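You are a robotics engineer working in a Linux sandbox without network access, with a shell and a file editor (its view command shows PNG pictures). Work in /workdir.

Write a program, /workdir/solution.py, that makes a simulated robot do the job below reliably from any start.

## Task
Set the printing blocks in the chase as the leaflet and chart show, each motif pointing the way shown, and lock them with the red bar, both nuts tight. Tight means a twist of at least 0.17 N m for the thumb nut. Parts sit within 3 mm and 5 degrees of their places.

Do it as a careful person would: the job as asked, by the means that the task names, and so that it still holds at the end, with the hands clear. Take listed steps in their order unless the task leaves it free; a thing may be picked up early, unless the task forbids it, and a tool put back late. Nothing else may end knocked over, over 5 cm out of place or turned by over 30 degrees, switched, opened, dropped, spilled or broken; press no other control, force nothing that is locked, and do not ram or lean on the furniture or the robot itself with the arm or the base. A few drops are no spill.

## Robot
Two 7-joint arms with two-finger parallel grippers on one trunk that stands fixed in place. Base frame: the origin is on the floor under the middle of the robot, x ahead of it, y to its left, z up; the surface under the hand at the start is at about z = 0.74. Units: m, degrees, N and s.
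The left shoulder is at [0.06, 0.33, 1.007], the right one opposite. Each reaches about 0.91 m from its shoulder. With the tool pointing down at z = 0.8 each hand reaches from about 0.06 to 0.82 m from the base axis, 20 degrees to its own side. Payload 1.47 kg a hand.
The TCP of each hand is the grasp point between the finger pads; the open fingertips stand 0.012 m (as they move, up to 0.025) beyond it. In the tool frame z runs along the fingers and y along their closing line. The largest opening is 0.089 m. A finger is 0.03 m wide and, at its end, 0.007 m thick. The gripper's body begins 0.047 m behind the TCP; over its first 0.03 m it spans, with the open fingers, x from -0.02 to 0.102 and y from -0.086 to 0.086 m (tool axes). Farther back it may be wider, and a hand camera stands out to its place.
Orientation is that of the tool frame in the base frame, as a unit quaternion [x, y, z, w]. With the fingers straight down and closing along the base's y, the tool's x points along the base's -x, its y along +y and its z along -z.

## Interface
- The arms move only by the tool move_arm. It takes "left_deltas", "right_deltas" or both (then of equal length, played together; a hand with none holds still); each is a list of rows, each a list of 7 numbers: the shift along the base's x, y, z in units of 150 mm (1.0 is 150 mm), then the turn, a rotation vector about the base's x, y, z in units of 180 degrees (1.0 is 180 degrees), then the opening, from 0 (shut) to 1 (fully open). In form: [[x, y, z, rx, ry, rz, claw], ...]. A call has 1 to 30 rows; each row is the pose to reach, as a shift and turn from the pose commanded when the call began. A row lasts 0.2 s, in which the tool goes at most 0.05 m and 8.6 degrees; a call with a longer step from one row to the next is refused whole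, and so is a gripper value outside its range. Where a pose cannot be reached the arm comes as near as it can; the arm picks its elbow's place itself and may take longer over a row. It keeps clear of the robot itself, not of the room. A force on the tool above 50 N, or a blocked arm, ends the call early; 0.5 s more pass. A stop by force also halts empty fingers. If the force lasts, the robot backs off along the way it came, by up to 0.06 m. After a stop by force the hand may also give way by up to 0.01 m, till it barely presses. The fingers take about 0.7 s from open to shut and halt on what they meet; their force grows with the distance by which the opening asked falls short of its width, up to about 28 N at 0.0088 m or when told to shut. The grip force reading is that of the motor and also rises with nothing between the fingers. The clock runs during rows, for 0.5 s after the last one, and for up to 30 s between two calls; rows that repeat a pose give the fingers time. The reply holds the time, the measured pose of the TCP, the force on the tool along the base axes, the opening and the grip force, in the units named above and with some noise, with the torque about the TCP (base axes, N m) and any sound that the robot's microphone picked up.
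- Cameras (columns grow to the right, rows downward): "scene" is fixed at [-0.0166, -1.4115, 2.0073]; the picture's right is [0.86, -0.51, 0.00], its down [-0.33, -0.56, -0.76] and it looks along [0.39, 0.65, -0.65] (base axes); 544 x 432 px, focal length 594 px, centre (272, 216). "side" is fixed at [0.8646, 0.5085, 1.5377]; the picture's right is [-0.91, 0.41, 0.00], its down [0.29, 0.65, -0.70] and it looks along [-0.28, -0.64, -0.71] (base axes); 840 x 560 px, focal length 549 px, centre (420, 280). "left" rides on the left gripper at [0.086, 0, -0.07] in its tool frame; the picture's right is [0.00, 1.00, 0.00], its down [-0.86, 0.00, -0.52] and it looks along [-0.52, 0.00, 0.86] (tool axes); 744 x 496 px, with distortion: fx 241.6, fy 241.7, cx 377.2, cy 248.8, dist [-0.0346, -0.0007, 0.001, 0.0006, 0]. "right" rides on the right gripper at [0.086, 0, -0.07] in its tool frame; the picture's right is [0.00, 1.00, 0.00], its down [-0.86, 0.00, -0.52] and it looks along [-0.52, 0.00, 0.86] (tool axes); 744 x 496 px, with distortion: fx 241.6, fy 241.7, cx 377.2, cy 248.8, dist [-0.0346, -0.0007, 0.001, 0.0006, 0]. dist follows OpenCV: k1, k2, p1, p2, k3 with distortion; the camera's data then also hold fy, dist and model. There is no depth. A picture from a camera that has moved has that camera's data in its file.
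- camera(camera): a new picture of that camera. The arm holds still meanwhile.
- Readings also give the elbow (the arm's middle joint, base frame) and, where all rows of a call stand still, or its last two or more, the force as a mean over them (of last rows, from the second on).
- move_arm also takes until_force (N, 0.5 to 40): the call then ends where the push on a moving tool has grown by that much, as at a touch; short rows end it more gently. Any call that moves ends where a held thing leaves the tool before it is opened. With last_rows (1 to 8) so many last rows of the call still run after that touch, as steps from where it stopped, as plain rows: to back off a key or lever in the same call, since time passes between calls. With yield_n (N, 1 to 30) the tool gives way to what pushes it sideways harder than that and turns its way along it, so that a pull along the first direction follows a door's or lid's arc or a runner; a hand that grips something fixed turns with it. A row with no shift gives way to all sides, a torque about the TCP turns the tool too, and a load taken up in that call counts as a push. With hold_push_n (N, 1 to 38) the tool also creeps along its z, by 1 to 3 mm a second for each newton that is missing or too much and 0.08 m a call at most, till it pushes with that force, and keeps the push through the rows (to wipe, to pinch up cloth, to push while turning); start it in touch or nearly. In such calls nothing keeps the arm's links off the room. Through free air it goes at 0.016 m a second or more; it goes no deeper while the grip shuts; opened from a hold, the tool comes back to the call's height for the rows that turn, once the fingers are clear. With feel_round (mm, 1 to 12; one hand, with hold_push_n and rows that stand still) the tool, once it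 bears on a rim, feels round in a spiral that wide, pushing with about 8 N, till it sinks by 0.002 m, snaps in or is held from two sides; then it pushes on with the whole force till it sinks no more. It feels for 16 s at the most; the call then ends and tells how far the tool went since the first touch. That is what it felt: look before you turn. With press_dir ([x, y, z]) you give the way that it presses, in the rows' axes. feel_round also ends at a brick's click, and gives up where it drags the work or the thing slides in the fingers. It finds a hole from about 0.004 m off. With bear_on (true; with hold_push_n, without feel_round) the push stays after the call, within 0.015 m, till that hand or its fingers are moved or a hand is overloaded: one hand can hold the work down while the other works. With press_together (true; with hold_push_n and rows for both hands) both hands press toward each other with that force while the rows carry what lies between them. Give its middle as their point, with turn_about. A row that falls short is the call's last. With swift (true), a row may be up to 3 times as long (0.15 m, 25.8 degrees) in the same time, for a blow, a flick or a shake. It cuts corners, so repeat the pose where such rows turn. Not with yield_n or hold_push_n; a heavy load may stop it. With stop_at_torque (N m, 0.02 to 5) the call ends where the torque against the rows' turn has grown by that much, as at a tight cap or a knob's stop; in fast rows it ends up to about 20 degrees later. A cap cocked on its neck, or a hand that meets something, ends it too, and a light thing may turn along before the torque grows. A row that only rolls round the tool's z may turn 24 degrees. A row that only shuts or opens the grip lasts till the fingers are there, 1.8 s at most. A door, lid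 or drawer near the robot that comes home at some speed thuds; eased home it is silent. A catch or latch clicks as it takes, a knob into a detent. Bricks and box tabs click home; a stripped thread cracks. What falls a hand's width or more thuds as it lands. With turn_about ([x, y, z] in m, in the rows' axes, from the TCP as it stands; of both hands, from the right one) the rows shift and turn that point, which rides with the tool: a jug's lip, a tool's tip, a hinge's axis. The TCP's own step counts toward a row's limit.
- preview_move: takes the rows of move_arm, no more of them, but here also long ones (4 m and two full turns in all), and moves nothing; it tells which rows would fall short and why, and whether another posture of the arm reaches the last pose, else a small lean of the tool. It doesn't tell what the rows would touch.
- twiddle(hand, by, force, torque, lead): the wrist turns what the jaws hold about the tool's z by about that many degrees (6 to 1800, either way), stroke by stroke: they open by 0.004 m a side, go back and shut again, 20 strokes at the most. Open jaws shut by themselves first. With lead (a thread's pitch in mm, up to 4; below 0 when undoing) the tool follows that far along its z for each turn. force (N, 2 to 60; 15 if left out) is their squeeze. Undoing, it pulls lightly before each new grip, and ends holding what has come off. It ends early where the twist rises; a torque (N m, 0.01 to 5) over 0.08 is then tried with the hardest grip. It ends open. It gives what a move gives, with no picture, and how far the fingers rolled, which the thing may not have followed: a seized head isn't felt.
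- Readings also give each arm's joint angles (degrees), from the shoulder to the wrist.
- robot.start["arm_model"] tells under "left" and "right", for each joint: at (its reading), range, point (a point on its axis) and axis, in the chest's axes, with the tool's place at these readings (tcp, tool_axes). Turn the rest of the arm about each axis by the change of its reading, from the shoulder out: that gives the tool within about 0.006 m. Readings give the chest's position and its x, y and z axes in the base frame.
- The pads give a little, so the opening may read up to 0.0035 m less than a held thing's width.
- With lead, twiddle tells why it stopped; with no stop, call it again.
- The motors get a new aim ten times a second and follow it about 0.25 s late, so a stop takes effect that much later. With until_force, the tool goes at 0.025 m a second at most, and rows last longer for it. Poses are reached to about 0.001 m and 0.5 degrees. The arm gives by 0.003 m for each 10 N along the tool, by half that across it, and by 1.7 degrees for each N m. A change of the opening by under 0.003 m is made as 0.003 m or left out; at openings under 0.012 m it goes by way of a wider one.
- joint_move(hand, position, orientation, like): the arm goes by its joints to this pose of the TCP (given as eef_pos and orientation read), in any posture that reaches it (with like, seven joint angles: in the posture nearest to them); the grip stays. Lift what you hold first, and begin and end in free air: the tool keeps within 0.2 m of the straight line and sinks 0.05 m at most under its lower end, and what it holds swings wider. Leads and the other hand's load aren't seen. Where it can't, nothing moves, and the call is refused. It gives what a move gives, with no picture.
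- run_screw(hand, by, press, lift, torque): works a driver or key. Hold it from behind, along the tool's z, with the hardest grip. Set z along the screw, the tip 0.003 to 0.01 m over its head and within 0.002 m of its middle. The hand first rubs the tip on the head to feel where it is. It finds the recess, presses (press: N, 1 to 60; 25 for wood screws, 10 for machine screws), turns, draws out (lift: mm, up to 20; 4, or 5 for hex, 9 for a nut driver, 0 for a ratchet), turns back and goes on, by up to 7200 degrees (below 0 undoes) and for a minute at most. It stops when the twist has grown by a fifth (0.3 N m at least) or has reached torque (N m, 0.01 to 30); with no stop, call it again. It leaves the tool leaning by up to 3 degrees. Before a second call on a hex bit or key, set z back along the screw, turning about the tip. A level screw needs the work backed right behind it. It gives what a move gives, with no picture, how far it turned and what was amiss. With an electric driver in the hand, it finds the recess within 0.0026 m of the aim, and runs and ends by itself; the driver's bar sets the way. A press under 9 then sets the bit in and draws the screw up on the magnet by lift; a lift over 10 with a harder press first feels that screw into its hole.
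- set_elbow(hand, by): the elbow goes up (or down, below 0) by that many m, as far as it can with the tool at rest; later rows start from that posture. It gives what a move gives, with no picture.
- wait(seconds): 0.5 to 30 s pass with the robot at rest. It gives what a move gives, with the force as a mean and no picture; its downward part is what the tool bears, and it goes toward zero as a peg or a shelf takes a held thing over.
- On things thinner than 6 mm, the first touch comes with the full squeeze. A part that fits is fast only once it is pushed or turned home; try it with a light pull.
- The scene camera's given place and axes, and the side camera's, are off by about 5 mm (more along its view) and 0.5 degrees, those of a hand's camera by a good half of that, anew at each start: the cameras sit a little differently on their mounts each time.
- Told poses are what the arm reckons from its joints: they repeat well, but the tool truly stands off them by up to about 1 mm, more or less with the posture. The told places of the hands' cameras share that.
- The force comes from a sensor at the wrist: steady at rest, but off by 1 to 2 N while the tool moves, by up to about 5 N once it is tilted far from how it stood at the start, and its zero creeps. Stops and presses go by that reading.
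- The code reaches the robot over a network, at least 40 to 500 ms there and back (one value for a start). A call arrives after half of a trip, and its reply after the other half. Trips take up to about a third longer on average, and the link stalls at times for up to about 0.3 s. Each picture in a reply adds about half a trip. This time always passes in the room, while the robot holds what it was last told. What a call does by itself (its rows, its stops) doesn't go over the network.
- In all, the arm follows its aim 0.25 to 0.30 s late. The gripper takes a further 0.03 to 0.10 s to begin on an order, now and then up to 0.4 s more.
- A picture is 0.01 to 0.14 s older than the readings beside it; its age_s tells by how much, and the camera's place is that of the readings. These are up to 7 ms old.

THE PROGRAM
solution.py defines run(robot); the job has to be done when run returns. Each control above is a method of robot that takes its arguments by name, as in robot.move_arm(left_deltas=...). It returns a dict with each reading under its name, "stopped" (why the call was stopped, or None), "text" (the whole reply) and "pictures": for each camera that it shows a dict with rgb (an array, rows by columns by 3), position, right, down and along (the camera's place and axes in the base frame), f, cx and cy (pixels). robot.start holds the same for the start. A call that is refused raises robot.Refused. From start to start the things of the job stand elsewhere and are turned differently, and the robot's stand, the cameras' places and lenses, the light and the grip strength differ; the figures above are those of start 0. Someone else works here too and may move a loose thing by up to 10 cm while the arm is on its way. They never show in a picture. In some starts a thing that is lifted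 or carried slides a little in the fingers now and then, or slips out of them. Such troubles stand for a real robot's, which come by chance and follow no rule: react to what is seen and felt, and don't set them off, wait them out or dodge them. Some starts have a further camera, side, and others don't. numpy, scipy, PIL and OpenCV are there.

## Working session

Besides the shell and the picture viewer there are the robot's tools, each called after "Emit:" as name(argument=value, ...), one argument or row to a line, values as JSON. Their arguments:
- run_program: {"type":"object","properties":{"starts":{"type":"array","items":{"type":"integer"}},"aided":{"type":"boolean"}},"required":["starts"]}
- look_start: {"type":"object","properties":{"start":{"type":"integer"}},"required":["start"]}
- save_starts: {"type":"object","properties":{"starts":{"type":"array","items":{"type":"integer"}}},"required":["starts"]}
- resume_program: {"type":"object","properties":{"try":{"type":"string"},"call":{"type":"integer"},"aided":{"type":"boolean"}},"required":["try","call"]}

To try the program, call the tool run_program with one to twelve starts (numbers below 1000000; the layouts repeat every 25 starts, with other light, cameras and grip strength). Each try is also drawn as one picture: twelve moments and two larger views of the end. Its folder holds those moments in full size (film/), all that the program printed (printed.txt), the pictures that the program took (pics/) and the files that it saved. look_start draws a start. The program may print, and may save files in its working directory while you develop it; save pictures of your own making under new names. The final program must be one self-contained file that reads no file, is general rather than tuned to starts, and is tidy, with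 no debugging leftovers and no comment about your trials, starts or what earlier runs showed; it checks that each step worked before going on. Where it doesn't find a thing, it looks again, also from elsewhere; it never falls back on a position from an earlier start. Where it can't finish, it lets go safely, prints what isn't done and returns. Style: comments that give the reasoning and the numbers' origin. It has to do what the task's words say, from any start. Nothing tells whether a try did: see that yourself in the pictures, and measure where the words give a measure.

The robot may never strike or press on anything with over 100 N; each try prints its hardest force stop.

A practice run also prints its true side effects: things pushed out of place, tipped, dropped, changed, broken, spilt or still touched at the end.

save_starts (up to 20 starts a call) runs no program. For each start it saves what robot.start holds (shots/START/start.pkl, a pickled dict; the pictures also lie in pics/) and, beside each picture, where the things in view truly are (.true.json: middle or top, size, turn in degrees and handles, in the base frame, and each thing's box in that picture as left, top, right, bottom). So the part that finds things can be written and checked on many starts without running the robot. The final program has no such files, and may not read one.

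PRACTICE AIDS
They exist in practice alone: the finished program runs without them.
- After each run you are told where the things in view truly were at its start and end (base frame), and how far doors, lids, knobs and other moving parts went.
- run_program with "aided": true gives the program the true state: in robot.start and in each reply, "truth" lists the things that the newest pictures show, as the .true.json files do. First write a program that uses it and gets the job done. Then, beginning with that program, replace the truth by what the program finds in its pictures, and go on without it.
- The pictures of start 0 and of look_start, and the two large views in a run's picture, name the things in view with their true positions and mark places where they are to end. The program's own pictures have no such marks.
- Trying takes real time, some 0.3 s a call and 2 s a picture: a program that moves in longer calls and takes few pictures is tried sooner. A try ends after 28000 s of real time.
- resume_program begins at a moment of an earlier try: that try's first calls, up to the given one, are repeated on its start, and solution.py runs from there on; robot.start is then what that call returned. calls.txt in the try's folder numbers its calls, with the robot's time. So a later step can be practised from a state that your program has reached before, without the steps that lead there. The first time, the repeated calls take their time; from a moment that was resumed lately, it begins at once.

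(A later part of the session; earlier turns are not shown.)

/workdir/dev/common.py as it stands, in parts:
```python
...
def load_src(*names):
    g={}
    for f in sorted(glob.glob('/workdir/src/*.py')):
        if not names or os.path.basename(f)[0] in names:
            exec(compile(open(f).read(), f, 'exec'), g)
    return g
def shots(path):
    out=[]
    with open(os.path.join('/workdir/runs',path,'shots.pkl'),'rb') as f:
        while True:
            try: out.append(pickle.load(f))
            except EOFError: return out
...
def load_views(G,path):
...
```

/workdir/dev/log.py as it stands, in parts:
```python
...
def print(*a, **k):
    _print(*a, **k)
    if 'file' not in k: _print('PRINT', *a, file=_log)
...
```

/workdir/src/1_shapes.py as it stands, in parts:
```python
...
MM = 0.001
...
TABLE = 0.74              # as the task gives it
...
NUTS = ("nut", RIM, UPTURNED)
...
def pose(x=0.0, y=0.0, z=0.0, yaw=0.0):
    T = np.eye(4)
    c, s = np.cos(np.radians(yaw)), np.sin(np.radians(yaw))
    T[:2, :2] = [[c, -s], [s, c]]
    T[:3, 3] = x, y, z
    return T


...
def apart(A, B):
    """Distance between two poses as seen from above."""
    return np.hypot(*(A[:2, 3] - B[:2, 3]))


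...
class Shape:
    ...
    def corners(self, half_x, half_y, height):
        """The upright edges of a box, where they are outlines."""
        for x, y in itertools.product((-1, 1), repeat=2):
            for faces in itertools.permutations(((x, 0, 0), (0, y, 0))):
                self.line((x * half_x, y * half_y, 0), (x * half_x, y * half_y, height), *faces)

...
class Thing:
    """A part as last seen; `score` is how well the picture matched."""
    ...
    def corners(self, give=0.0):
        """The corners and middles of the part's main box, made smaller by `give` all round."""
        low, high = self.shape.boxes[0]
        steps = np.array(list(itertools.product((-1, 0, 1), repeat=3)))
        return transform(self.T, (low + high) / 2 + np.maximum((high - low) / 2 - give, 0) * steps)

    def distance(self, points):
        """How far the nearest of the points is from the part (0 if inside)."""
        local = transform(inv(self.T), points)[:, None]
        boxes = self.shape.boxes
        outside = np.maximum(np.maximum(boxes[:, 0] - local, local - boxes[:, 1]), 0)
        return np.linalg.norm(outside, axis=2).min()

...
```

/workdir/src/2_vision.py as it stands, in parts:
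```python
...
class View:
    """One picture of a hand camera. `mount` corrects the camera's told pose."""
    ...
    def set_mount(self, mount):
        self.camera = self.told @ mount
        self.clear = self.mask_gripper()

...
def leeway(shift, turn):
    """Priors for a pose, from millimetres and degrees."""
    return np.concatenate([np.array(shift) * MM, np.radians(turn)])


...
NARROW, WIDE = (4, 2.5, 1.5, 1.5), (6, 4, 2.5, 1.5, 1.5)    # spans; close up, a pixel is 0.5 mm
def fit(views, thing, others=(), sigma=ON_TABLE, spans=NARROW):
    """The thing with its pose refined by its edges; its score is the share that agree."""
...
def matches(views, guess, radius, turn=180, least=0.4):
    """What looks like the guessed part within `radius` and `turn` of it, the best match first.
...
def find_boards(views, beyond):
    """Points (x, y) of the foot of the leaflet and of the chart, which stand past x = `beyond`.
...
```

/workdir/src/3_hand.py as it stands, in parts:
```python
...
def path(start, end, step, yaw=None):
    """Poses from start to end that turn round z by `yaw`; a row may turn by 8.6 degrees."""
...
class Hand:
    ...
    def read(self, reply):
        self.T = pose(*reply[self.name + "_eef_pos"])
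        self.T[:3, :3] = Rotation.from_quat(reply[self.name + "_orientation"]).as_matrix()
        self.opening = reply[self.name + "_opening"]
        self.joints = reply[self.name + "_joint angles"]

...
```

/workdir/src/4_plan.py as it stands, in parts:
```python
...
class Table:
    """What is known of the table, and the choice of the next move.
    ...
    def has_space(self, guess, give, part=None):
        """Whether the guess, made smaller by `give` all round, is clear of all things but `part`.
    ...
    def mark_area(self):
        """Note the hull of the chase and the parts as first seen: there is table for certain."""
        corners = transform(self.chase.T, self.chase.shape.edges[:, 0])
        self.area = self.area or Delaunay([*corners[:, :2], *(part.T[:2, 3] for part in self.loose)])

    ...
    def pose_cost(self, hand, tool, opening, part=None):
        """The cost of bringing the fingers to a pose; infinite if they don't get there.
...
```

```bash
cd /workdir && cat src/4_plan.py
```

```text
# ---------------------------------------------------------------------------------------------
# Planning
# ---------------------------------------------------------------------------------------------
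Place = namedtuple("Place", "name kind T")              # T in the chase's frame
Grip = namedtuple("Grip", "T width cost")               # T: the tool in the part's frame
Move = namedtuple("Move", "cost hand grip part drop")   # drop: where the part is to be let go

FINGER_GAP = 4 * MM         # between each open finger and the part


def leaflet():
    """The places, in the leaflet's order. Blocks are 40 mm long and spacers 20 mm."""
    lanes = {column: (2.5 - column) * PITCH for column in (1, 2, 3, 4)}
    places = [Place(f"the spacer of column {column}", "spacer", pose(-10 * MM, lanes[column], PLATE))
              for column in (2, 4)]
    for column, y in lanes.items():
        first, motifs = (20 * MM, ODD_COLUMN) if column % 2 else (40 * MM, EVEN_COLUMN)
        for row, (motif, yaw) in enumerate(motifs):
            T = pose(-first - 40 * MM * row, y, PLATE, yaw)
            places.append(Place(f"the {motif} of column {column}", motif, T))
    places.append(Place("the bar", "bar", pose(STUD_X, 0, PLATE)))
    places += [Place(f"the {name} nut", "nut", pose(STUD_X, y, PLATE + BAR_THICK))
               for name, y in (("left", STUD_Y), ("right", -STUD_Y))]
    return places


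def make_grips(kind):
    """The ways to hold a part from above. Leaning about the closing line adds reach."""
    # Each style: turns, width, height of the fingertips, how far they stay short of the middle
    # (mm), largest lean, cost. A deep grip leaves the part room to slide in; the shallow ones
    # are for tight corners.
    square, round_about = (0, 90, 180, 270), range(0, 360, 20)
    leans = (0, 4, 8, 12, 16, 20, 25, 29, 33, 37, 41, 45)
    if kind == UPTURNED:    # from 55 degrees the hand can tip it by 80, with the camera clear of the table
        styles, leans = [(round_about, 25, 3, 0, 55, 0)], (0, 12, 25, 37, 55)
    elif kind in TOPPLED:   # closing along y it can be tipped; along x only taken out of a corner
        x, y, z = TOPPLED[kind].size
        styles = [(turns, width, max(z - depth, 3), 0, 37, cost) for depth, cost in ((24, 0), (15, 1), (9, 3))
                  for turns, width in (((0, 180), y), ((90, 270), x))]
        leans = range(-25, 36, 10)
    elif kind in MOTIFS:    # at 7.5 mm the tips meet the rails just as the block meets the floor
        styles = [(square, 40, 4, 0, 37, 0), (square, 40, 7.5, 0, 16, 0.3), (square, 40, 12, 11, 37, 3)]
    elif kind == "spacer":
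        styles = [((90, 270), 20, 3, 0, 37, 0), ((0, 180), 40, 3, 0, 37, 0), ((0, 180), 40, 9.5, 0, 0, 5)]
    elif kind == "bar":     # by the ends or the sides of its handle
        styles = [((0, 180), 60, 11.5, 0, 45, 0.5), ((90, 270), 12, 11.5, 0, 16, 0)]
    else:
        styles = [(round_about, 25, 3, 0, 37, 0), (round_about, 25, 6, 8, 0, 3)]
    grips = []
    for turns, width, height, short, most, cost in styles:
        for turn, lean in itertools.product(turns, leans):
            if lean <= most:
                # A leaning finger, 30 mm wide, holds with its lower corner: bring that to the part.
                tips = np.array([min(0.35 * lean, 9) - short, 0, height + 15 * abs(np.sin(np.radians(lean)))])
                T = pose(yaw=turn) @ tool_pose(tips * MM, 0, lean) @ pose(z=-tip_reach(width * MM))
                grips.append(Grip(T, width * MM, cost + abs(lean) / 10))
    return grips


GRIPS = {kind: make_grips(kind) for kind in (*KIT, *TOPPLED)}


@functools.lru_cache
def finger_points(opening):
    """Points on the fingers in the tool's frame: 7.7 mm thick, and 13 mm from 17 mm up."""
    profile = [(0, 0), *((np.interp(up, (8, 17), (7.7, 13)), up) for up in (0, 4, 8, 11, 14, 17, 23, 30))]
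    return np.array([(x, side * (opening / 2 / MM + out), tip_reach(opening) / MM - up)
                     for out, up in profile
                     for side in (-1, 1) for x in range(-15, 16, 3)]) * MM


# Corners of the camera, of the finger links and of the body, in the tool's frame.
BODY_POINTS = np.array([(x, side * y, z) for side in (-1, 1) for x, y, z in (
    (105, 25, -47), (115, 25, -80), (20, 86, -47), (-20, 86, -47), (-30, 30, -47), (-50, 20, -110))]) * MM


class Table:
    """What is known of the table, and the choice of the next move.

    Costs only rank the choices. One unit stands for 10 degrees of lean, for a joint near its
    limit, or for each millimetre that the fingers lack of 4 mm of room.
    """

    def __init__(self, hands, chase, boards):
        self.hands, self.chase, self.boards = hands, chase, boards
        self.middle, self.foot = chase.T @ pose(STUD_X / 2), chase.T @ pose(STUD_X)
        self.loose, self.placed = [], {}        # the placed parts by the name of their place
        self.area = None                        # where parts may be set down
        self.failed = []                        # poses of the tool that have led to a mishap
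        self.doubted = []                       # parts that a close look didn't bear out

    def others(self, part=None):
        return [thing for thing in (self.chase, *self.placed.values(), *self.loose) if thing is not part]

    def missing(self):
        """The kinds of which a part isn't accounted for, and what these become by falling over."""
        short = Counter(KIT) - Counter(thing.kind for thing in self.others())
        for part in self.loose:
            if part.kind in TOPPLED:
                short -= Counter([kind for kind in TOPPLED[part.kind].kinds if kind in short][:1])
        return [*short, *(kind for kind, toppled in TOPPLED.items() if short.keys() & toppled.kinds)]

    def add(self, found):
        """Take on the best of the finds, as far as the kit has such parts."""
        for part in best_apart(found):
            if part.kind in self.missing():
                self.loose.append(part)

    def search(self, views, kinds):
        """What looks like these kinds on the bare table in the arms' reach, the likeliest first."""
        found = []
        for kind in kinds:
            guesses = matches(views, Thing(kind, pose(0.55, -0.05, TABLE)), 0.72, least=0.5)
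            found += self.confirm(views, guesses, 8)
        return best_apart(part for part in found if not any(
            part.kind == other.kind and apart(part.T, other.T) < 10 * MM for other in self.doubted))

    def find_loose(self, views):
        """Find the parts that stand upright on the bare table."""
        self.loose = []
        self.add(self.search(views, [kind for kind in self.missing() if kind in KIT]))

    def hints(self, views):
        """Yield places where a missing part may have fallen over; it takes a close look to tell."""
        for part in self.search(views, self.missing())[:3]:
            yield part.T

    def find_strays(self, views, near):
        """Find missing parts that have fallen on the chase or on others, and may lean.

        Their height isn't known, so each level up to the top of the set blocks is searched.
        """
        levels, found = [pose(*near[:2, 3], TABLE + height * MM) for height in range(0, 41, 8)], []
        for kind in self.missing():
            guesses = [guess for T in levels for guess in matches(views, Thing(kind, T), 0.17, least=0.3)
                       if self.has_space(guess, 8 * MM)]
            found += [fit_askew(views, guess, self.others()) for guess in best_apart(guesses)[:6]]
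        self.add([part for part in found if part.score > 0.35 and self.has_space(part, 4 * MM)])

    def has_space(self, guess, give, part=None):
        """Whether the guess, made smaller by `give` all round, is clear of all things but `part`.

        A nut may sit on a stud, so the chase doesn't count against it.
        """
        points = guess.corners(give)
        others = [other for other in self.others(part) if (guess.kind, other.kind) != ("nut", "chase")]
        return points[:, 2].min() > TABLE and all(other.distance(points) > 0 for other in others)

    def mark_area(self):
        """Note the hull of the chase and the parts as first seen: there is table for certain."""
        corners = transform(self.chase.T, self.chase.shape.edges[:, 0])
        self.area = self.area or Delaunay([*corners[:, :2], *(part.T[:2, 3] for part in self.loose)])

    def confirm(self, views, guesses, most, part=None):
        """Those of the first guesses in free space whose edges fit too.

        Pattern times edges scores 0.5 to 0.9 for a part, and under 0.35 for a chance likeness.
        """
        free, found = (guess for guess in guesses if self.has_space(guess, 4 * MM, part)), []
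        for guess in itertools.islice(free, most):
            rest = guess, self.others(part), ASKEW if guess.astray else ON_TABLE
            found.append(fit(views, *rest) if len(views) > 1 else fit_close(views[0], *rest))
            found[-1].score *= guess.score
        return [thing for thing in best_apart(found) if thing.score > 0.38]

    def find_again(self, part, view):
        """Measure a part anew. It may have been moved, by up to 0.1 m.

        How a nut lies shows only from this close. Its collar may not show from straight above,
        so one that has been seen is believed.
        """
        guesses = [Thing("nut", part.T), Thing(RIM, part.T)] if part.kind in NUTS else [part]
        for reach in ((8 * MM, 10), (0.12, 180)):
            found = [self.confirm([view], matches([view], guess, *reach), 4, part) for guess in guesses]
            for seen in best_apart(itertools.chain(*found)):
                if seen.kind == "nut" and (part.kind == UPTURNED or shows_collar(view, seen)):
                    seen = fit_close(view, Thing(UPTURNED, seen.T))
                part.kind, part.T, part.score = seen.kind, seen.T, seen.score
                return
        self.doubted.append(part)
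        raise Mishap(f"the {part.kind} isn't where it was")

    def room(self, points, part=None):
        """The least distance from the points to the boards or to any thing but `part`.

        The boards lean back by about 28 degrees, of which 22 are counted on.
        """
        middle = pose(*points.mean(0))
        room = min(thing.distance(points) for thing in self.others(part)
                   if thing.kind in ("chase", "bar") or apart(thing.T, middle) < 0.16)
        foremost = points[:, 0] - 0.4 * (points[:, 2] - TABLE)
        near = self.boards[self.boards[:, 0] < foremost.max() + room + 5 * MM]
        beside = abs(points[:, 1, None] - near[:, 1]) < 15 * MM
        return min(room, (near[:, 0] - 5 * MM - foremost[:, None])[beside].min(initial=np.inf))

    def pose_cost(self, hand, tool, opening, part=None):
        """The cost of bringing the fingers to a pose; infinite if they don't get there.

        They need 1.2 mm of room, as the tool is true to about 1 mm. What has failed costs more
        each time, so that another way is tried.
        """
        cost = hand.strain(tool)
        if cost < np.inf:
            fingers, body = transform(tool, finger_points(opening)), transform(tool, BODY_POINTS)
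            # The body is known less well than the fingers, so it keeps farther off.
            room = min(self.room(fingers, part), self.room(body, part) - 4 * MM,
                       fingers[:, 2].min() - TABLE + 3 * MM, body[:, 2].min() - TABLE - 15 * MM)
            cost += max(4 - room / MM, 0) if room > 1.2 * MM else np.inf
            cost += 4 * sum(np.exp(-(apart(tool, T) / (8 * MM)) ** 2 - (turn_between(tool, T) / 20) ** 2)
                            for T in self.failed if apart(tool, T) < 20 * MM)
        return cost

    def grip_cost(self, hand, grip, T, part):
        return self.pose_cost(hand, T @ grip.T, grip.width + 2 * FINGER_GAP, part)

    def holds(self, part):
        """The ways to pick a part up where it lies."""
        ways = []
        for hand, grip in itertools.product(self.hands, GRIPS[part.kind]):
            cost = grip.cost + self.grip_cost(hand, grip, part.T, part) + 0.3 * hand.parked
            if cost < np.inf:
                ways.append(Move(cost, hand, grip, part, None))
        return ways

    def deliveries(self, place, part=None):
        """The ways to hold a part so that it can be put in at its place.

        A block goes into its lane 6 mm short and slides home in the fingers. If there is to be
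        a finger in front of it, or the arm is too short, it goes in farther back and is pushed.
        """
        goal = self.chase.T @ place.T
        drops = [(back, extra) for back, extra in ((6, 0), (17, 2), (45, 2.5))
                 if place.T[0, 3] - back * MM > STUD_X + 30 * MM] or [(0, 0)]       # clear of the studs
        turns = range(0, 360, max(SHAPES[place.kind].symmetry, 60))
        ways = []
        for hand, grip in itertools.product(self.hands, GRIPS[place.kind]):
            options = [(extra + self.grip_cost(hand, grip, raised(drop, 2.5 * MM), part), drop)
                       for back, extra in drops for turn in turns
                       for drop in [shifted(goal, -back * MM * self.chase.T[:3, 0]) @ pose(yaw=turn)]]
            cost, drop = min(options, key=lambda option: option[0])
            if cost < np.inf:
                ways.append(Move(cost, hand, grip, None, drop))
        return ways

    def free_spots(self, part):
        """Poses on the table with room for the part and for fingers, the shortest detour first."""
        def free(points, room):
            return (self.area.find_simplex(points[:, :2]) >= 0).all() and self.room(points, part) > room

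        grid = [pose(x, y, TABLE) for x in np.arange(0.3, 0.75, 0.025) for y in np.arange(-0.6, 0.6, 0.025)]
        outline = part.shape.edges[::3, 0]
        for spot in sorted(grid, key=lambda spot: apart(spot, part.T) + apart(spot, self.foot)):
            if free(spot[None, :3, 3], 55 * MM):
                for yaw in range(0, part.shape.symmetry, 30):
                    if free(transform(spot @ pose(yaw=yaw), outline), 25 * MM):
                        yield spot @ pose(yaw=yaw)

    def by_way_of_table(self, part, deliveries):
        """The best move of a part to a spot from where it can be delivered, or None.

        With no deliveries given, it only has to be picked up again from there.
        """
        holds, best = self.holds(part), None
        deliveries = deliveries or [Move(0, hand, grip, part, None)
                                    for hand in self.hands for grip in GRIPS[part.kind]]
        turns = [pose(yaw=turn) for turn in range(0, 360, max(part.shape.symmetry, 60))]
        for count, spot in enumerate(self.free_spots(part) if holds else ()):
            if best and best.cost < 2 + count / 50:     # grow less choosy as the spots get farther
                break
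            then = min(way.cost + way.grip.cost + way.hand.strain(spot @ turn @ way.grip.T)
                       for way in deliveries for turn in turns[:4])
            for way, turn in itertools.product(holds if then < np.inf else (), turns):
                cost = then + way.cost + way.hand.strain(spot @ turn @ way.grip.T)
                if cost < (best.cost if best else np.inf):
                    best = way._replace(cost=cost, drop=spot @ turn)
        return best

    def tipping(self, part):
        """The best move that sets a toppled part down tipped past its balance, or None.

        The fingers close along the axis of the fall, which a round part has any way round.
        Whatever is lowest touches the table.
        """
        tip = small_move((0, 0, 0, 0, -np.radians(TOPPLED[part.kind].tip), 0))
        corners, best = Thing(part.kind, tip).corners(), None
        if part.kind == UPTURNED:
            holds = [(way, tip @ pose(yaw=180 - yaw_of(way.grip.T))) for way in self.holds(part)]
        else:
            holds = [(way, tip) for way in self.holds(part) if abs(way.grip.T[1, 1]) > 0.9]
        for count, spot in enumerate(self.free_spots(part) if holds else ()):
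            if best and best.cost < 2 + count / 50:
                break
            for (way, tipped), turn in itertools.product(holds, range(0, 360, max(part.shape.symmetry, 60))):
                fingers = transform(tipped @ way.grip.T, finger_points(way.grip.width))
                lowest = min(corners[:, 2].min(), fingers[:, 2].min())
                drop = spot @ pose(yaw=turn) @ pose(10 * MM - corners[:, 0].mean(), 0, -lowest) @ tipped
                least = best.cost if best else np.inf
                if way.cost + way.hand.strain(drop @ way.grip.T) < least:
                    cost = way.cost + self.grip_cost(way.hand, way.grip, raised(drop, MM), part)
                    best = way._replace(cost=cost, drop=drop) if cost < least else best
        return best

    def in_line(self, part, place, back=3 * MM):
        """Whether the part sits at its place, within the task's tolerances, or up to `back` short."""
        x, y, z = (inv(self.chase.T) @ part.T - place.T)[:3, 3]
        turn = wrap(yaw_of(inv(self.chase.T @ place.T) @ part.T), part.shape.symmetry)
        return (part.kind == place.kind and -back < x < 3 * MM and abs(y) < 3 * MM and abs(turn) < 5
                and z < 3.5 * MM + NUT_TRAVEL * (part.kind == "nut") and tilt_of(part.T) < 7)

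    def seated(self, place):
        """A loose part that has only to be pushed or turned home at this place, or None."""
        back = 55 * MM if place.kind in LANE_PARTS else 3 * MM
        return next((part for part in self.loose if part.astray and self.in_line(part, place, back)), None)

    def strays(self, place):
        """The parts that lie on the chase or on others and don't belong there, the highest first."""
        strays = [part for part in self.loose if part.astray and part is not self.seated(place)
                  and not any(self.in_line(part, other) for other in leaflet())]
        return sorted(strays, key=lambda part: -part.T[2, 3])

    def direct(self, parts, deliveries):
        """The best move of one of the parts straight to its place, or None."""
        # The columns are set from left to right, so the parts on the left are used up first.
        moves = [way._replace(cost=way.cost + hold.cost - 2 * part.T[1, 3], part=part)
                 for part in parts for hold in self.holds(part)
                 for way in deliveries if way.hand is hold.hand and way.grip is hold.grip]
        return min(moves, key=lambda move: move.cost, default=None)

    def aside(self, parts, deliveries=None):
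        """The best move of one of the parts to a free spot on the table, or None."""
        moves = [part.kind in TOPPLED and self.tipping(part) or self.by_way_of_table(part, deliveries)
                 for part in parts]
        return min(filter(None, moves), key=lambda move: move.cost, default=None)

    def next_move(self, place):
        """The next move toward filling the place, and whether it ends at the place.

        Strays are cleared away first, unless the only one is just the part that is wanted.
        """
        strays = self.strays(place)
        parts = strays or [part for part in self.loose if part.kind == place.kind]
        if not strays:
            deliveries = self.deliveries(place)
        elif len(strays) == 1 and strays[0].kind == place.kind and not self.seated(place):
            deliveries = self.deliveries(place, strays[0])
        else:
            deliveries = []
        move = self.direct(parts, deliveries)
        if move:
            return move, True
        if deliveries or strays:
            # A part that is hemmed in is freed by moving a neighbour away.
            neighbours = [thing for thing in self.loose if thing not in parts
                          and any(apart(thing.T, part.T) < 0.08 for part in parts)]
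            move = self.aside(parts, deliveries) or self.aside(neighbours)
        if not move:
            raise Mishap("no part for it is within reach")
        return move, False
```

```bash
cd /workdir && cat src/5_job.py; cat dev/t42.py
```

```text
# ---------------------------------------------------------------------------------------------
# The job
# ---------------------------------------------------------------------------------------------
# Where the left hand looks from (the right one mirrors it). The first round shows most of what
# the arms reach; the second looks in between, and at the sides and the near edge.
SURVEYS = (((0.37, 0.42), (0.62, 0.4), (0.62, 0.1), (0.37, 0.1)),
           ((0.3, 0.58), (0.52, 0.56), (0.7, 0.26), (0.48, 0.25), (0.54, 0.0), (0.3, 0.22)))
TIGHT = 0.19                # N m: the 0.17 asked for, and twice the noise of the reading
FIRM = 0.3                  # N m: more than this isn't needed
SHORT = 4.5 * MM            # a descent that ends higher has met something (2 mm are the arm's give)


class Job:
    def __init__(self, robot):
        self.robot = robot
        self.hands = [Hand(robot, name) for name in ("left", "right")]
        self.hand = self.hands[0]       # the one at work; the other is parked
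        self.table = None
        self.picked_at = None           # where the tool took the part that it holds
        self.suspects = []              # where the hand was at mishaps: a part may have fallen there
        self.upset = True               # whether the table has to be looked over
        self.proof_due = False          # whether the lanes have to be
        self.faults = []

    def use(self, hand):
        """Give the table to this hand."""
        for other in self.hands:
            if other is not hand:
                other.park()
        self.hand = hand

    # Finding things ---------------------------------------------------------------------------

    def overview(self, spots):
        """Pictures by both hands from 0.3 m up, the cameras looking nearly straight down."""
        views = []
        for hand in sorted(self.hands, key=lambda hand: hand.parked):
            self.use(hand)
            hand.asked = FULL_OPENING
            own = []
            for x, y in spots:
                hand.swing(tool_pose((x, y * hand.side, TABLE + 0.2), 0, 25))
                own.append(hand.look())
            if not hand.calibrated:
                mount, score = calibrate(own)
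                if score < 0.7:         # nearly all of the fingers' edges show
                    raise Mishap(f"the {hand.name} camera could not be calibrated")
                hand.mount, hand.calibrated = mount, True
                for view in own:
                    view.set_mount(mount)
            views += own
        return views

    def hover(self, centre, x=-0.05, y=0.0):
        """Bring the camera of the nearer hand 0.21 m over a spot; x and y put its fingers beside it."""
        self.use(min(self.hands, key=lambda hand: abs(hand.bearing(centre)) + 5 * hand.parked))
        self.hand.asked = FULL_OPENING
        # Nearer than x = 0.39, the elbow would have to bend all the way.
        position = (max(centre[0, 3] + x, 0.39), centre[1, 3] + y, TABLE + 0.11)
        self.hand.swing(self.hand.drawn_in(tool_pose(position, 0, 25), 0.68))

    def look_round(self, centre):
        """Four close pictures, of which at least two show each point within 0.12 m of the centre."""
        views = []
        for x, y in ((-0.11, 0.07), (-0.02, 0.07), (-0.02, -0.07), (-0.11, -0.07)):
            self.hover(centre, x, y)
            views.append(self.hand.look())
        return views

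    def find_chase(self, views):
        """The table with the chase and the boards on it, or None. Parts may hide some of the chase."""
        for guess in matches(views, Thing("chase", pose(0.65, 0, TABLE)), 0.4, turn=30)[:3]:
            chase = fit(views, guess, (), leeway((5, 5, 0), (0, 0, 3)), WIDE)
            if chase.score > 0.3:
                return Table(self.hands, chase, find_boards(views, chase.T[0, 3] + 0.05))
        return None

    def survey(self):
        """Find all the parts that aren't placed. While any is missing, look from more places."""
        if self.table and all(apart(self.hand.T, T) > 0.06 for T in self.suspects):
            self.suspects = [self.hand.T, *self.suspects[:2]]
        views = []
        for spots in SURVEYS:
            views += self.overview(spots)
            self.table = table = self.table or self.find_chase(views)
            if table:
                table.find_loose(views)
                table.mark_area()
                for centre in itertools.chain([table.middle], self.suspects, table.hints(views)):
                    if table.missing():
                        table.find_strays(self.look_round(centre), centre)
                if not table.missing():
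                    return
        if not self.table:
            raise Mishap("the chase isn't to be seen")

    def see_chase(self, view, held=()):
        """The chase as this picture has it, which takes out what the arm is off by here."""
        chase = fit([view], self.table.chase, [*self.table.placed.values(), *held],
                    leeway((1, 1, 0.7), (0.1, 0.1, 0.2)), WIDE)
        return chase if chase.score > 0.3 else self.table.chase

    def offset(self, part, place):
        """Look at a part that was put in. Returns how far it is from its place (x, y in mm)."""
        view = self.hand.look()
        chase = self.see_chase(view, [part])
        correction = chase.T @ inv(self.table.chase.T)
        seen = fit_close(view, Thing(part.kind, correction @ part.T), [chase, *self.table.placed.values()],
                         leeway((2, 2, 0.2), (0, 0, 1)), WIDE)
        if seen.score < 0.35:
            raise Mishap(f"{place.name} isn't where it was let go")
        part.T = inv(correction) @ seen.T
        return (inv(chase.T) @ seen.T - place.T)[:2, 3] / MM

    # Handling ---------------------------------------------------------------------------------

    def pick(self, part, grip):
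        """Look at the part from close by and grip it. False if it isn't as it was planned for."""
        hand = self.hand
        hand.asked = grip.width + 2 * FINGER_GAP
        hand.swing(part.T @ pose(z=HOVER) @ grip.T)
        before = copy.copy(part)
        self.table.find_again(part, hand.look())
        if (part.kind != before.kind or apart(before.T, part.T) > 6 * MM
                or self.table.grip_cost(hand, grip, part.T, part) == np.inf):
            return False
        if hand.descend(part.T @ grip.T, up=part.T[:3, 2]) > SHORT:
            raise Mishap(f"the fingers met something beside the {part.kind}")
        hand.set_opening(0.0)
        self.check_grip(grip)
        self.picked_at = hand.aim
        return True

    def check_grip(self, grip):
        """The opening reads up to 3.5 mm less than the width of what is held."""
        if abs(self.hand.opening - grip.width) > 3.5 * MM:
            raise Mishap("the part isn't in the fingers as it should be")

    def bring(self, part, grip, drop):
        """Carry the part over `drop`. Returns a picture from there and the part as it is held."""
        hand = self.hand
        hand.travel(raised(drop @ grip.T, HOVER))
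        self.check_grip(grip)
        view = hand.look()
        return view, fit_held(view, Thing(part.kind, hand.T @ inv(grip.T)))

    def let_go(self):
        self.picked_at = None
        self.hand.set_opening(self.hand.opening + 2 * FINGER_GAP)
        self.hand.lift()

    def set_down(self, part, grip, spot):
        """Put the held part on the table, by touch."""
        view, held = self.bring(part, grip, spot)
        if self.hand.descend(spot @ inv(held.T) @ view.tool, beyond=4 * MM) > 8 * MM:
            raise Mishap("the part didn't come down on the table")
        self.let_go()
        part.T = spot
        if tilt_of(spot) > 5 and part.kind in NUTS:
            # It lies a step nearer to upright. On its rim, +x is its flat face, which has to go up.
            middle, (x, y, _) = transform(spot, (0, 0, part.shape.top)), -spot[:3, 2]
            part.kind = NUTS[NUTS.index(part.kind) - 1]
            part.T = pose(*middle[:2], TABLE, np.degrees(np.arctan2(y, x)))
        elif tilt_of(spot) > 5:         # only a look tells which face is up now
            self.survey()

    def put_in(self, part, grip, drop, place):
        """Put the held part in at its place, by way of `drop`."""
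        hand, table = self.hand, self.table
        inside = inv(table.chase.T) @ raised(drop, NUT_TRAVEL * (place.kind == "nut"))
        # A part that misses stands on a rim, 8 mm or more too high. It gets a second look, and
        # is then tried beside: the chamfers take up 1.2 mm, so steps of 1.8 mm miss nothing.
        for back, aside in ((0, 0), (0, 0), (2, 1.8), (2, -1.8)):
            view, held = self.bring(part, grip, drop)
            chase = self.see_chase(view, [held])
            in_hand = inv(view.tool) @ held.T
            seat = chase.T @ pose(-back * MM * (place.kind in LANE_PARTS), aside * MM) @ inside @ inv(in_hand)
            high = hand.descend(seat, beyond=3 * MM) > SHORT
            # A nut that stands on its stud's tip is only 3 mm too high, so it is always felt in.
            if place.kind == "nut" or (place.kind == "bar" and high):
                hand.play([hand.aim] * 3, trust=1, feel_round=4, hold_push_n=6, press_dir=[0, 0, -1])
                high = hand.T[2, 3] - seat[2, 3] > 3.5 * MM
            if not high:
                break
            hand.lift()
        else:
            raise Mishap(f"{place.name} doesn't go in")
        short = place.T[0, 3] - (inv(chase.T) @ seat @ in_hand)[0, 3]
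        if place.kind in LANE_PARTS and short < 10 * MM:
            hand.move((0, 0, 1.5 * MM))         # just off the floor, so that only its neighbour stops it
            hand.push((short + 2 * MM) * chase.T[:3, 0])
            inside = shifted(inside, (min((inv(chase.T) @ hand.T @ in_hand - inside)[0, 3], short), 0, 0))
        part.T = table.chase.T @ inside
        self.let_go()

    def push_home(self, part, place):
        """Push a part up its lane with the shut fingers, low down if the rails and studs allow."""
        table = self.table
        ahead = table.chase.T[:3, 0]
        home = table.chase.T @ pose(*place.T[:3, 3])
        behind = part.shape.boxes[0, 1, 0] + 15 * MM            # half the part and half a finger
        way = apart(part.T, home) + 9 * MM                      # from 7 mm behind it to 2 mm beyond
        ways = []
        choices = itertools.product(self.hands, (0, -6, 6, -9, 9), (0, 5, 10, 15, 20), (3, 11))
        for hand, aside, lean, up in choices:
            tips = (2 * MM - behind - way, aside * MM, (up + 15 * np.sin(np.radians(lean))) * MM)
            start = home @ tool_pose(tips, 0, lean) @ pose(z=-tip_reach(0))
            cost = table.pose_cost(hand, start, 0, part) + hand.strain(shifted(start, way * ahead))
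            ways.append((cost + abs(aside) / 3 + lean / 10 + up / 8 + 2 * hand.parked, hand, start))
        cost, hand, start = min(ways, key=lambda way: way[0])
        if cost == np.inf:
            raise Mishap("there is no room to push it home")
        self.use(hand)
        hand.asked = 0.0
        hand.swing(raised(start, HOVER))
        if hand.descend(start) > SHORT:
            table.failed.append(start)
            raise Mishap("the fingers met something behind it")
        hand.push(way * ahead)
        hand.move(-5 * MM * ahead)
        hand.lift(HOVER + 10 * MM)
        part.T = shifted(part.T, (home - part.T)[:3, 3] @ ahead * ahead)

    def tighten(self, nut, place):
        """Run the nut down its stud and nip it up. Returns whether it then resists as it should."""
        hand = self.hand
        stud = self.see_chase(hand.look(), [nut]).T @ place.T
        # The fingertips stay 3 mm over the bar, so that only the nut resists them.
        start = tool_pose(raised(stud, 3 * MM + tip_reach(25 * MM))[:3, 3], hand.bearing(stud) + STROKE / 2)
        hand.asked = 25 * MM + 2 * FINGER_GAP
        hand.swing(raised(start, HOVER))
        if hand.descend(start) > SHORT:
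            raise Mishap(f"the fingers met something beside {place.name}")
        # Six turns take 14 strokes. At about 0.2 N m the pads begin to ride over the knurls,
        # and each further stroke adds a little.
        for _ in range(20):
            if hand.stroke(start, TIGHT):
                break
        for _ in range(3):
            hand.stroke(start, FIRM)
        tight = any(hand.stroke(start, TIGHT) for _ in range(5))
        hand.lift()
        nut.T = self.table.chase.T @ place.T
        return tight

    # The order of work ------------------------------------------------------------------------

    def settle(self, part, place):
        """Bring home a part that is in its lane or on its stud, and check it."""
        tight = place.kind != "nut" or self.tighten(part, place)
        x, y = self.offset(part, place)
        for _ in range(3):
            if place.kind in LANE_PARTS and x < -2 and abs(y) < 3:
                self.push_home(part, place)
                x, y = self.offset(part, place)
        # The rails or the studs hold a part to 0.5 mm, and what follows it closes a small gap.
        # A picture can be 3 mm out; a part that has missed its place is much farther off.
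        if max(abs(x), abs(y)) > 4.5:
            raise Mishap(f"{place.name} doesn't sit in its place")
        self.table.loose.remove(part)
        self.table.placed[place.name] = part
        if not tight:
            self.faults.append(f"{place.name} may not be tight")

    def proofread(self):
        """Look over the lanes, and close up any whose last part has been knocked back."""
        table = self.table
        last = {place.T[1, 3]: place for place in leaflet() if place.name in table.placed}
        if last and all(place.kind in LANE_PARTS for place in last.values()):
            views = self.look_round(table.middle)
            for place in last.values():
                part = table.placed[place.name]
                for seen in table.confirm(views, matches(views, part, 30 * MM, 5), 1, part):
                    if table.in_line(seen, place, 30 * MM) and not table.in_line(seen, place, 2 * MM):
                        part.T = seen.T
                        self.push_home(part, place)
        self.proof_due = False

    def work_on(self, place):
        """One move toward filling the place; it may only clear the way or bring a part nearer."""
        part = self.table.seated(place)
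        if part and not self.table.strays(place):
            self.hover(part.T)
            return self.settle(part, place)
        move, direct = self.table.next_move(place)
        self.use(move.hand)
        self.table.failed.append(move.part.T @ move.grip.T)     # till it has worked
        if self.pick(move.part, move.grip):
            if direct:
                self.put_in(move.part, move.grip, move.drop, place)
                self.settle(move.part, place)
            else:
                self.set_down(move.part, move.grip, move.drop)
        self.table.failed.pop()

    def get_clear(self):
        """Put back what is still in the fingers, open them and lift the hand."""
        hand = self.hand
        if self.picked_at is None and hand.T[2, 3] > CRUISE:
            return
        if self.picked_at is not None and hand.opening > 5 * MM:
            hand.play(hand.route(raised(self.picked_at, HOVER)))
            hand.descend(raised(hand.aim, self.picked_at[2, 3] - hand.aim[2, 3]), beyond=3 * MM)
        self.let_go()

    def fill(self, place):
        """Work on a place till it is filled; after a mishap, see first how things lie now.

        Fetching back, righting and placing a fallen part can take five tries; 15 allow for three falls.
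        """
        self.proof_due |= place.kind == "bar"       # it needs all four lanes closed up
        for _ in range(15):
            try:
                if self.upset:
                    self.get_clear()
                    self.survey()
                    self.upset = False
                if self.proof_due and not self.table.strays(place):
                    self.proofread()
                self.work_on(place)
                if place.name in self.table.placed:
                    self.suspects, self.table.failed, self.table.doubted = [], [], []
                    return True
            except (Mishap, self.robot.Refused) as mishap:
                print(f"{place.name}: {mishap}")
                self.upset = self.proof_due = True
        return False

    def do(self):
        """Fill the places in their order, as far as that goes; then let go, stand clear and report."""
        left = list(itertools.dropwhile(self.fill, leaflet()))
        with contextlib.suppress(Mishap, self.robot.Refused):
            self.get_clear()
        with contextlib.suppress(Mishap, self.robot.Refused):
            self.hand.park()
        undone = self.faults + [place.name for place in left]
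        print("Not done: " + "; ".join(undone) if undone else "Done.")


def run(robot):
    Job(robot).do()
from common import *
G=load_src(); globals().update({k:v for k,v in G.items() if k[0]!='_'})
V=load_views(G,'029_start128')[:16]
for h in ('left','right'):
    m=[v.mount for v in V if v.h==h and not np.allclose(v.mount,np.eye(4))]
    L=load_views(G,'029_start128')
    m=[v.mount for v in L if v.h==h][-1]; del L
    for v in V:
        if v.h==h: v.set_mount(m)
def crop(v,p,r=30,z=3):
    u=np.round(v.project(np.array([p]))[0]).astype(int)
    if not (0<u[0]<744 and 0<u[1]<496): return None
    im=np.pad(v.rgb*(0.5+0.5*v.clear[...,None]),((r,r),(r,r),(0,0)))[u[1]:u[1]+2*r,u[0]:u[0]+2*r]
    im=np.clip(cv2.resize(im,None,fx=z,fy=z,interpolation=cv2.INTER_CUBIC),0,255).astype(np.uint8)
    cv2.putText(im,'%d %s'%(v.number,v.h),(3,14),0,.5,(255,255,255),1); return im
ims=[crop(v,(.603,-.343,.746)) for v in V[:8]]+[crop(v,(.91,.109,.79)) for v in V[12:16]]
sheet([i for i in ims if i is not None],6,'/tmp/a.png')
g=matches(V[:8],Thing('nut',pose(.55,-.05,TABLE)),0.72,least=0.3)
for x in g[:6]: r=fit(V[:8],x); print(np.round(x.T[:3,3],3),'%.2f %.2f'%(x.score,r.score))
```

```bash
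cd /workdir && cat dev/common.py && ls runs | tail -40 | tr '\n' ' ' && du -sh runs && nproc && df -h . | tail -1; grep -n "" runs/029_start128/printed.txt | head -30
```

```text
import pickle, glob, json, os, sys, numpy as np, cv2
def load_src(*names):
    g={}
    for f in sorted(glob.glob('/workdir/src/*.py')):
        if not names or os.path.basename(f)[0] in names:
            exec(compile(open(f).read(), f, 'exec'), g)
    return g
def shots(path):
    out=[]
    with open(os.path.join('/workdir/runs',path,'shots.pkl'),'rb') as f:
        while True:
            try: out.append(pickle.load(f))
            except EOFError: return out
def truth(s):
    th={}
    for f in glob.glob(f'/workdir/shots/{s%25}/pics/*.true.json'):
        for t in json.load(open(f))['things']: th[(t['name'],tuple(t['centre']))]=t
    return list(th.values())
def sheet(imgs, cols, name):
    h=max(i.shape[0] for i in imgs); w=max(i.shape[1] for i in imgs)
    rows=(len(imgs)+cols-1)//cols
    out=np.zeros((rows*h,cols*w,3),np.uint8)
    for k,i in enumerate(imgs):
        if i.ndim==2: i=np.dstack([i]*3)
        out[k//cols*h:k//cols*h+i.shape[0], k%cols*w:k%cols*w+i.shape[1]]=np.clip(i,0,255)
    cv2.imwrite(name,out[...,::-1])
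def pickles(path,name):
    out=[]
    with open(os.path.join('/workdir/runs',path,name),'rb') as f:
        while True:
            try: out.append(pickle.load(f))
            except EOFError: return out
def load_views(G,path):
    out=[]
    files=sorted((f for f in glob.glob(f'/workdir/runs/{path}/pics/*.png') if '/000_' not in f),key=lambda f:int(os.path.basename(f).split('_')[0]))
    for x in shots(path):
        if 'rgb' not in x['pic']:
            f=files[len(out)]; assert x['h'] in f
            x['pic']['rgb']=cv2.imread(f)[...,::-1]
        v=G['View'](x['pic'],x['tool'],x['opening'],x['mount'],x['table']); v.h=x['h']; v.mount=x['mount']; v.number=len(out)
        out.append(v)
    return out
def overlay(G,v,things,zoom=3,pad=25,others=(),box=None):
    im=cv2.resize(v.rgb.astype(np.uint8),None,fx=zoom,fy=zoom,interpolation=cv2.INTER_CUBIC)
    alluv=[]
    for t in things:
        p,uv,n,k=v.find_edges(t,others,2.5)
        m=v.project(G['transform'](t.T,p)) if len(p) else np.zeros((0,2))
        for a,b in zip(m,uv):
            cv2.circle(im,tuple(np.round((a+.5)*zoom-.5).astype(int).tolist()),1,(255,0,0),-1)
            cv2.circle(im,tuple(np.round((b+.5)*zoom-.5).astype(int).tolist()),1,(0,255,255),-1)
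        alluv.append(v.project(G['transform'](t.T,t.shape.edges[:,0])))
    a=np.vstack(alluv); lo=np.maximum(a.min(0)-pad,0).astype(int)*zoom; hi=(a.max(0)+pad).astype(int)*zoom
    if box: lo=np.array(box[:2])*zoom; hi=np.array(box[2:])*zoom
    return im[lo[1]:hi[1],lo[0]:hi[0]]
025_start61 025_start62 025_start63 025_start64 026_start66 026_start67 026_start68 026_start69 026_start70 026_start71 026_start72 026_start73 026_start74 026_start75 026_start76 026_start77 027_start14 027_start21 027_start3 027_start8 028_start100 028_start102 028_start105 028_start106 028_start108 028_start111 028_start113 028_start117 028_start120 028_start123 029_start126 029_start128 029_start129 029_start132 029_start134 029_start136 029_start139 029_start141 029_start144 029_start147 2.0G	runs
2
/dev/vda        252G  3.9G   78G   5% /
1:the spacer of column 2: no part for it is within reach
2:the left nut: FORCED DROP of a nut
3:the left nut: FORCED DROP of a nut
4:Done.
```

```bash
cd /workdir && ls runs/*/shots.pkl | wc -l && for d in runs/*/; do if [ -f $d/shots.pkl ] && [ $(ls $d/pics/*.png 2>/dev/null | wc -l) -gt 8 ]; then basename $d; fi; done | tr '\n' ' '; cat > dev/t43.py <<'E'
from common import *
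G=load_src(); globals().update({k:v for k,v in G.items() if k[0]!='_'})
L=load_views(G,'029_start128')
V=L[:8]
for h in ('left','right'):
    m=[v.mount for v in L if v.h==h][-1]
    for v in V:
        if v.h==h: v.set_mount(m)
g=matches(V, Thing("chase", pose(0.65, 0, TABLE)), 0.4, turn=30)[0]
print(g.T[:3,3])
b=find_boards(V,g.T[0,3]+.05)
for y in np.arange(-.3,.5,.04):
    s=b[abs(b[:,1]-y)<.015]
    print(round(y,2), s[:,0].min() if len(s) else None, len(s))
E
cd dev && python t43.py
```

```text
76
027_start14 027_start21 027_start3 027_start8 028_start100 028_start102 028_start105 028_start106 028_start108 028_start111 028_start113 028_start117 028_start120 028_start123 029_start126 029_start128 029_start129 029_start132 029_start134 029_start136 029_start139 029_start141 029_start144 029_start147 [0.698 0.    0.74 ]
-0.3 0.8600000000000001 21
-0.26 0.8600000000000001 21
-0.22 0.8600000000000001 21
-0.18 0.8600000000000001 21
-0.14 0.8600000000000001 21
-0.1 0.8600000000000001 21
-0.06 0.9080000000000001 7
-0.02 0.8640000000000001 12
0.02 0.8640000000000001 20
0.06 0.8640000000000001 21
0.1 0.8640000000000001 21
0.14 0.8640000000000001 21
0.18 0.8680000000000001 21
0.22 0.8680000000000001 21
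0.26 0.8680000000000001 21
0.3 0.8680000000000001 21
0.34 0.8680000000000001 21
0.38 0.8680000000000001 21
0.42 0.8680000000000001 10
0.46 None 0
```

```bash
cd /workdir && python - <<'E'
p='src/4_plan.py'; s=open(p).read()
old=s[s.index("    def room(self, points, part=None):"):s.index("    def pose_cost(")]
new='''    def before_boards(self, points, most=0.0):
        """How far the points stay in front of the boards, counted up to `most`.

        The boards lean back by about 28 degrees, of which 22 are counted on.
        """
        foremost = points[:, 0] - 0.4 * (points[:, 2] - TABLE)
        near = self.boards[self.boards[:, 0] < foremost.max() + most + 5 * MM]
        beside = abs(points[:, 1, None] - near[:, 1]) < 15 * MM
        return (near[:, 0] - 5 * MM - foremost[:, None])[beside].min(initial=most)

    def room(self, points, part=None):
        """The least distance from the points to the boards or to any thing but `part`."""
        middle = pose(*points.mean(0))
        room = min(thing.distance(points) for thing in self.others(part)
                   if thing.kind in ("chase", "bar") or apart(thing.T, middle) < 0.16)
        return self.before_boards(points, room)

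'''
s=s.replace(old,new)
old=s[s.index("        A nut may sit on a stud, so"):s.index("    def mark_area(")]
new='''        A nut may sit on a stud, so the chase doesn't count against it. What reaches into a board
        by more than the 10 mm that its foot is known to is only printed there.
        """
        points = guess.corners(give)
        others = [other for other in self.others(part) if (guess.kind, other.kind) != ("nut", "chase")]
        return (points[:, 2].min() > TABLE and all(other.distance(points) > 0 for other in others)
                and self.before_boards(points) > -10 * MM)

'''
s=s.replace(old,new)
open(p,'w').write(s)
E
cat > dev/t44.py <<'E'
from common import *
import sys
G=load_src(); globals().update({k:v for k,v in G.items() if k[0]!='_'})
base=G['contrast']
def variant(k,lo):
    def c(kind,col):
        out=base(kind,col)
        if kind in NUTS: out=out+k*np.clip(col.min(-1)-lo,0,0.5)
        return out
    return c
def first_views(run,n=8):
    S=shots(run); files=sorted((f for f in glob.glob(f'/workdir/runs/{run}/pics/*.png') if '/000_' not in f),key=lambda f:int(os.path.basename(f).split('_')[0]))
    out=[]
    for x,f in list(zip(S,files))[:n]:
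        x['pic']['rgb']=cv2.imread(f)[...,::-1]
        m=[y['mount'] for y in S if y['h']==x['h']][-1]
        out.append(View(x['pic'],x['tool'],x['opening'],m,x['table']))
    return out
for run in sys.argv[1:]:
    V=first_views(run)
    g=matches(V, Thing("chase", pose(0.65, 0, TABLE)), 0.4, turn=30)[0]
    T=Table([],fit(V,g,(),leeway((5,5,0),(0,0,3)),WIDE),find_boards(V,g.T[0,3]+.05))
    line=run
    for k,lo in ((0,1),(0.6,1.1),(1,1.1)):
        G['contrast']=variant(k,lo)
        gs=[x for x in matches(V,Thing('nut',pose(.55,-.05,TABLE)),0.72,least=0.35) if T.has_space(x,4*MM)][:4]
        line+=' | '+' '.join('%.2f*%.2f'%(x.score,fit(V,x,T.others()).score) for x in gs)
    print(line,flush=True)
E
cd dev && R=$(cd ../runs; ls -d 027_* 028_* 029_*); (python t44.py $(echo $R | cut -d' ' -f1-12) > /tmp/o1 & python t44.py $(echo $R | cut -d' ' -f13-) > /tmp/o2; wait); cat /tmp/o1 /tmp/o2
```

```text
027_start14 | 0.89*0.74 0.87*0.69 0.63*0.37 0.61*0.30 | 0.90*0.69 0.89*0.74 0.52*0.31 0.50*0.17 | 0.91*0.69 0.89*0.74 0.59*0.31 0.57*0.21
027_start21 | 0.91*0.96 0.88*0.81 0.63*0.35 0.59*0.42 | 0.91*0.96 0.90*0.81 0.54*0.22 0.52*0.25 | 0.91*0.96 0.91*0.81 0.60*0.22 0.59*0.29
027_start3 | 0.87*0.79 0.83*0.72 0.61*0.22 0.55*0.27 | 0.87*0.72 0.87*0.79 0.54*0.18 0.52*0.21 | 0.89*0.72 0.87*0.79 0.61*0.21 0.58*0.22
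027_start8 | 0.90*0.66 0.87*0.93 0.58*0.21 0.58*0.34 | 0.90*0.66 0.87*0.93 0.48*0.35 0.47*0.34 | 0.90*0.66 0.87*0.93 0.54*0.22 0.54*0.29
028_start100 | 0.90*0.81 0.84*0.75 0.54*0.34 0.53*0.28 | 0.90*0.81 0.85*0.76 0.50*0.22 0.50*0.38 | 0.90*0.81 0.85*0.76 0.59*0.28 0.58*0.28
028_start102 | 0.88*0.82 0.64*0.26 0.56*0.31 0.54*0.72 | 0.88*0.82 0.66*0.71 0.62*0.26 0.55*0.31 | 0.88*0.82 0.72*0.71 0.59*0.26 0.54*0.31
028_start105 | 0.90*0.94 0.88*0.94 0.60*0.43 0.49*0.32 | 0.90*0.94 0.88*0.94 0.53*0.26 0.47*0.24 | 0.90*0.94 0.88*0.94 0.59*0.26 0.55*0.29
028_start106 | 0.92*0.79 0.82*0.77 0.63*0.34 0.58*0.29 | 0.92*0.79 0.82*0.77 0.53*0.34 0.49*0.22 | 0.92*0.79 0.82*0.77 0.56*0.23 0.56*0.34
028_start108 | 0.88*0.82 0.86*0.96 0.58*0.34 0.57*0.27 | 0.88*0.82 0.86*0.96 0.51*0.36 0.46*0.16 | 0.88*0.82 0.86*0.96 0.56*0.22 0.52*0.23
028_start111 | 0.90*0.82 0.85*0.94 0.56*0.29 0.52*0.36 | 0.90*0.82 0.85*0.94 0.52*0.29 0.49*0.34 | 0.90*0.82 0.85*0.94 0.53*0.37 0.53*0.37
028_start113 | 0.91*0.83 0.85*0.66 0.62*0.27 0.60*0.31 | 0.91*0.83 0.87*0.66 0.57*0.28 0.57*0.31 | 0.91*0.83 0.89*0.66 0.58*0.31 0.56*0.25
028_start117 | 0.89*0.96 0.87*0.94 0.57*0.27 0.52*0.34 | 0.92*0.94 0.89*0.96 0.47*0.17 0.47*0.26 | 0.93*0.94 0.89*0.96 0.54*0.25 0.53*0.26
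028_start120 | 0.87*0.77 0.58*0.45 0.57*0.23 0.54*0.27 | 0.90*0.77 0.85*0.80 0.52*0.25 0.46*0.23 | 0.91*0.80 0.90*0.77 0.62*0.25 0.56*0.33
028_start123 | 0.93*0.88 0.89*0.95 0.59*0.38 0.53*0.34 | 0.93*0.88 0.89*0.95 0.52*0.26 0.47*0.14 | 0.93*0.88 0.89*0.95 0.62*0.26 0.55*0.28
029_start126 | 0.91*0.71 0.89*0.75 0.59*0.33 0.50*0.29 | 0.91*0.71 0.89*0.75 0.47*0.17 0.47*0.43 | 0.91*0.71 0.89*0.75 0.56*0.29 0.54*0.22
029_start128 | 0.90*0.98 0.59*0.27 0.56*0.35 0.53*0.40 | 0.90*0.98 0.59*0.82 0.56*0.27 0.54*0.41 | 0.90*0.98 0.68*0.82 0.52*0.41 0.52*0.33
029_start129 | 0.88*0.83 0.87*0.83 0.64*0.30 0.54*0.30 | 0.88*0.83 0.87*0.83 0.51*0.27 0.47*0.26 | 0.88*0.83 0.87*0.83 0.59*0.31 0.59*0.27
029_start132 | 0.93*0.96 0.87*0.91 0.68*0.47 0.56*0.45 | 0.93*0.96 0.90*0.91 0.53*0.28 0.52*0.29 | 0.93*0.96 0.91*0.91 0.61*0.30 0.61*0.29
029_start134 | 0.87*0.78 0.87*0.81 0.51*0.32 0.50*0.32 | 0.87*0.78 0.87*0.81 0.50*0.26 0.48*0.28 | 0.87*0.78 0.87*0.81 0.58*0.27 0.57*0.28
029_start136 | 0.88*0.71 0.87*0.82 0.55*0.36 0.55*0.34 | 0.88*0.71 0.87*0.82 0.49*0.43 0.48*0.22 | 0.88*0.71 0.87*0.82 0.55*0.43 0.55*0.22
029_start139 | 0.90*0.91 0.76*0.85 0.64*0.40 0.61*0.32 | 0.90*0.91 0.87*0.85 0.52*0.40 0.50*0.22 | 0.90*0.91 0.89*0.85 0.57*0.22 0.56*0.22
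029_start141 | 0.90*0.80 0.90*0.73 0.63*0.41 0.54*0.36 | 0.91*0.80 0.90*0.73 0.49*0.34 0.48*0.21 | 0.91*0.80 0.90*0.73 0.56*0.27 0.56*0.26
029_start144 | 0.92*0.78 0.87*0.57 0.66*0.57 0.65*0.43 | 0.92*0.78 0.87*0.57 0.56*0.30 0.51*0.43 | 0.92*0.78 0.87*0.57 0.62*0.30 0.59*0.26
029_start147 | 0.89*0.88 0.88*0.94 0.59*0.32 0.57*0.32 | 0.89*0.88 0.89*0.94 0.52*0.32 0.47*0.48 | 0.89*0.88 0.89*0.94 0.55*0.48 0.53*0.27
```

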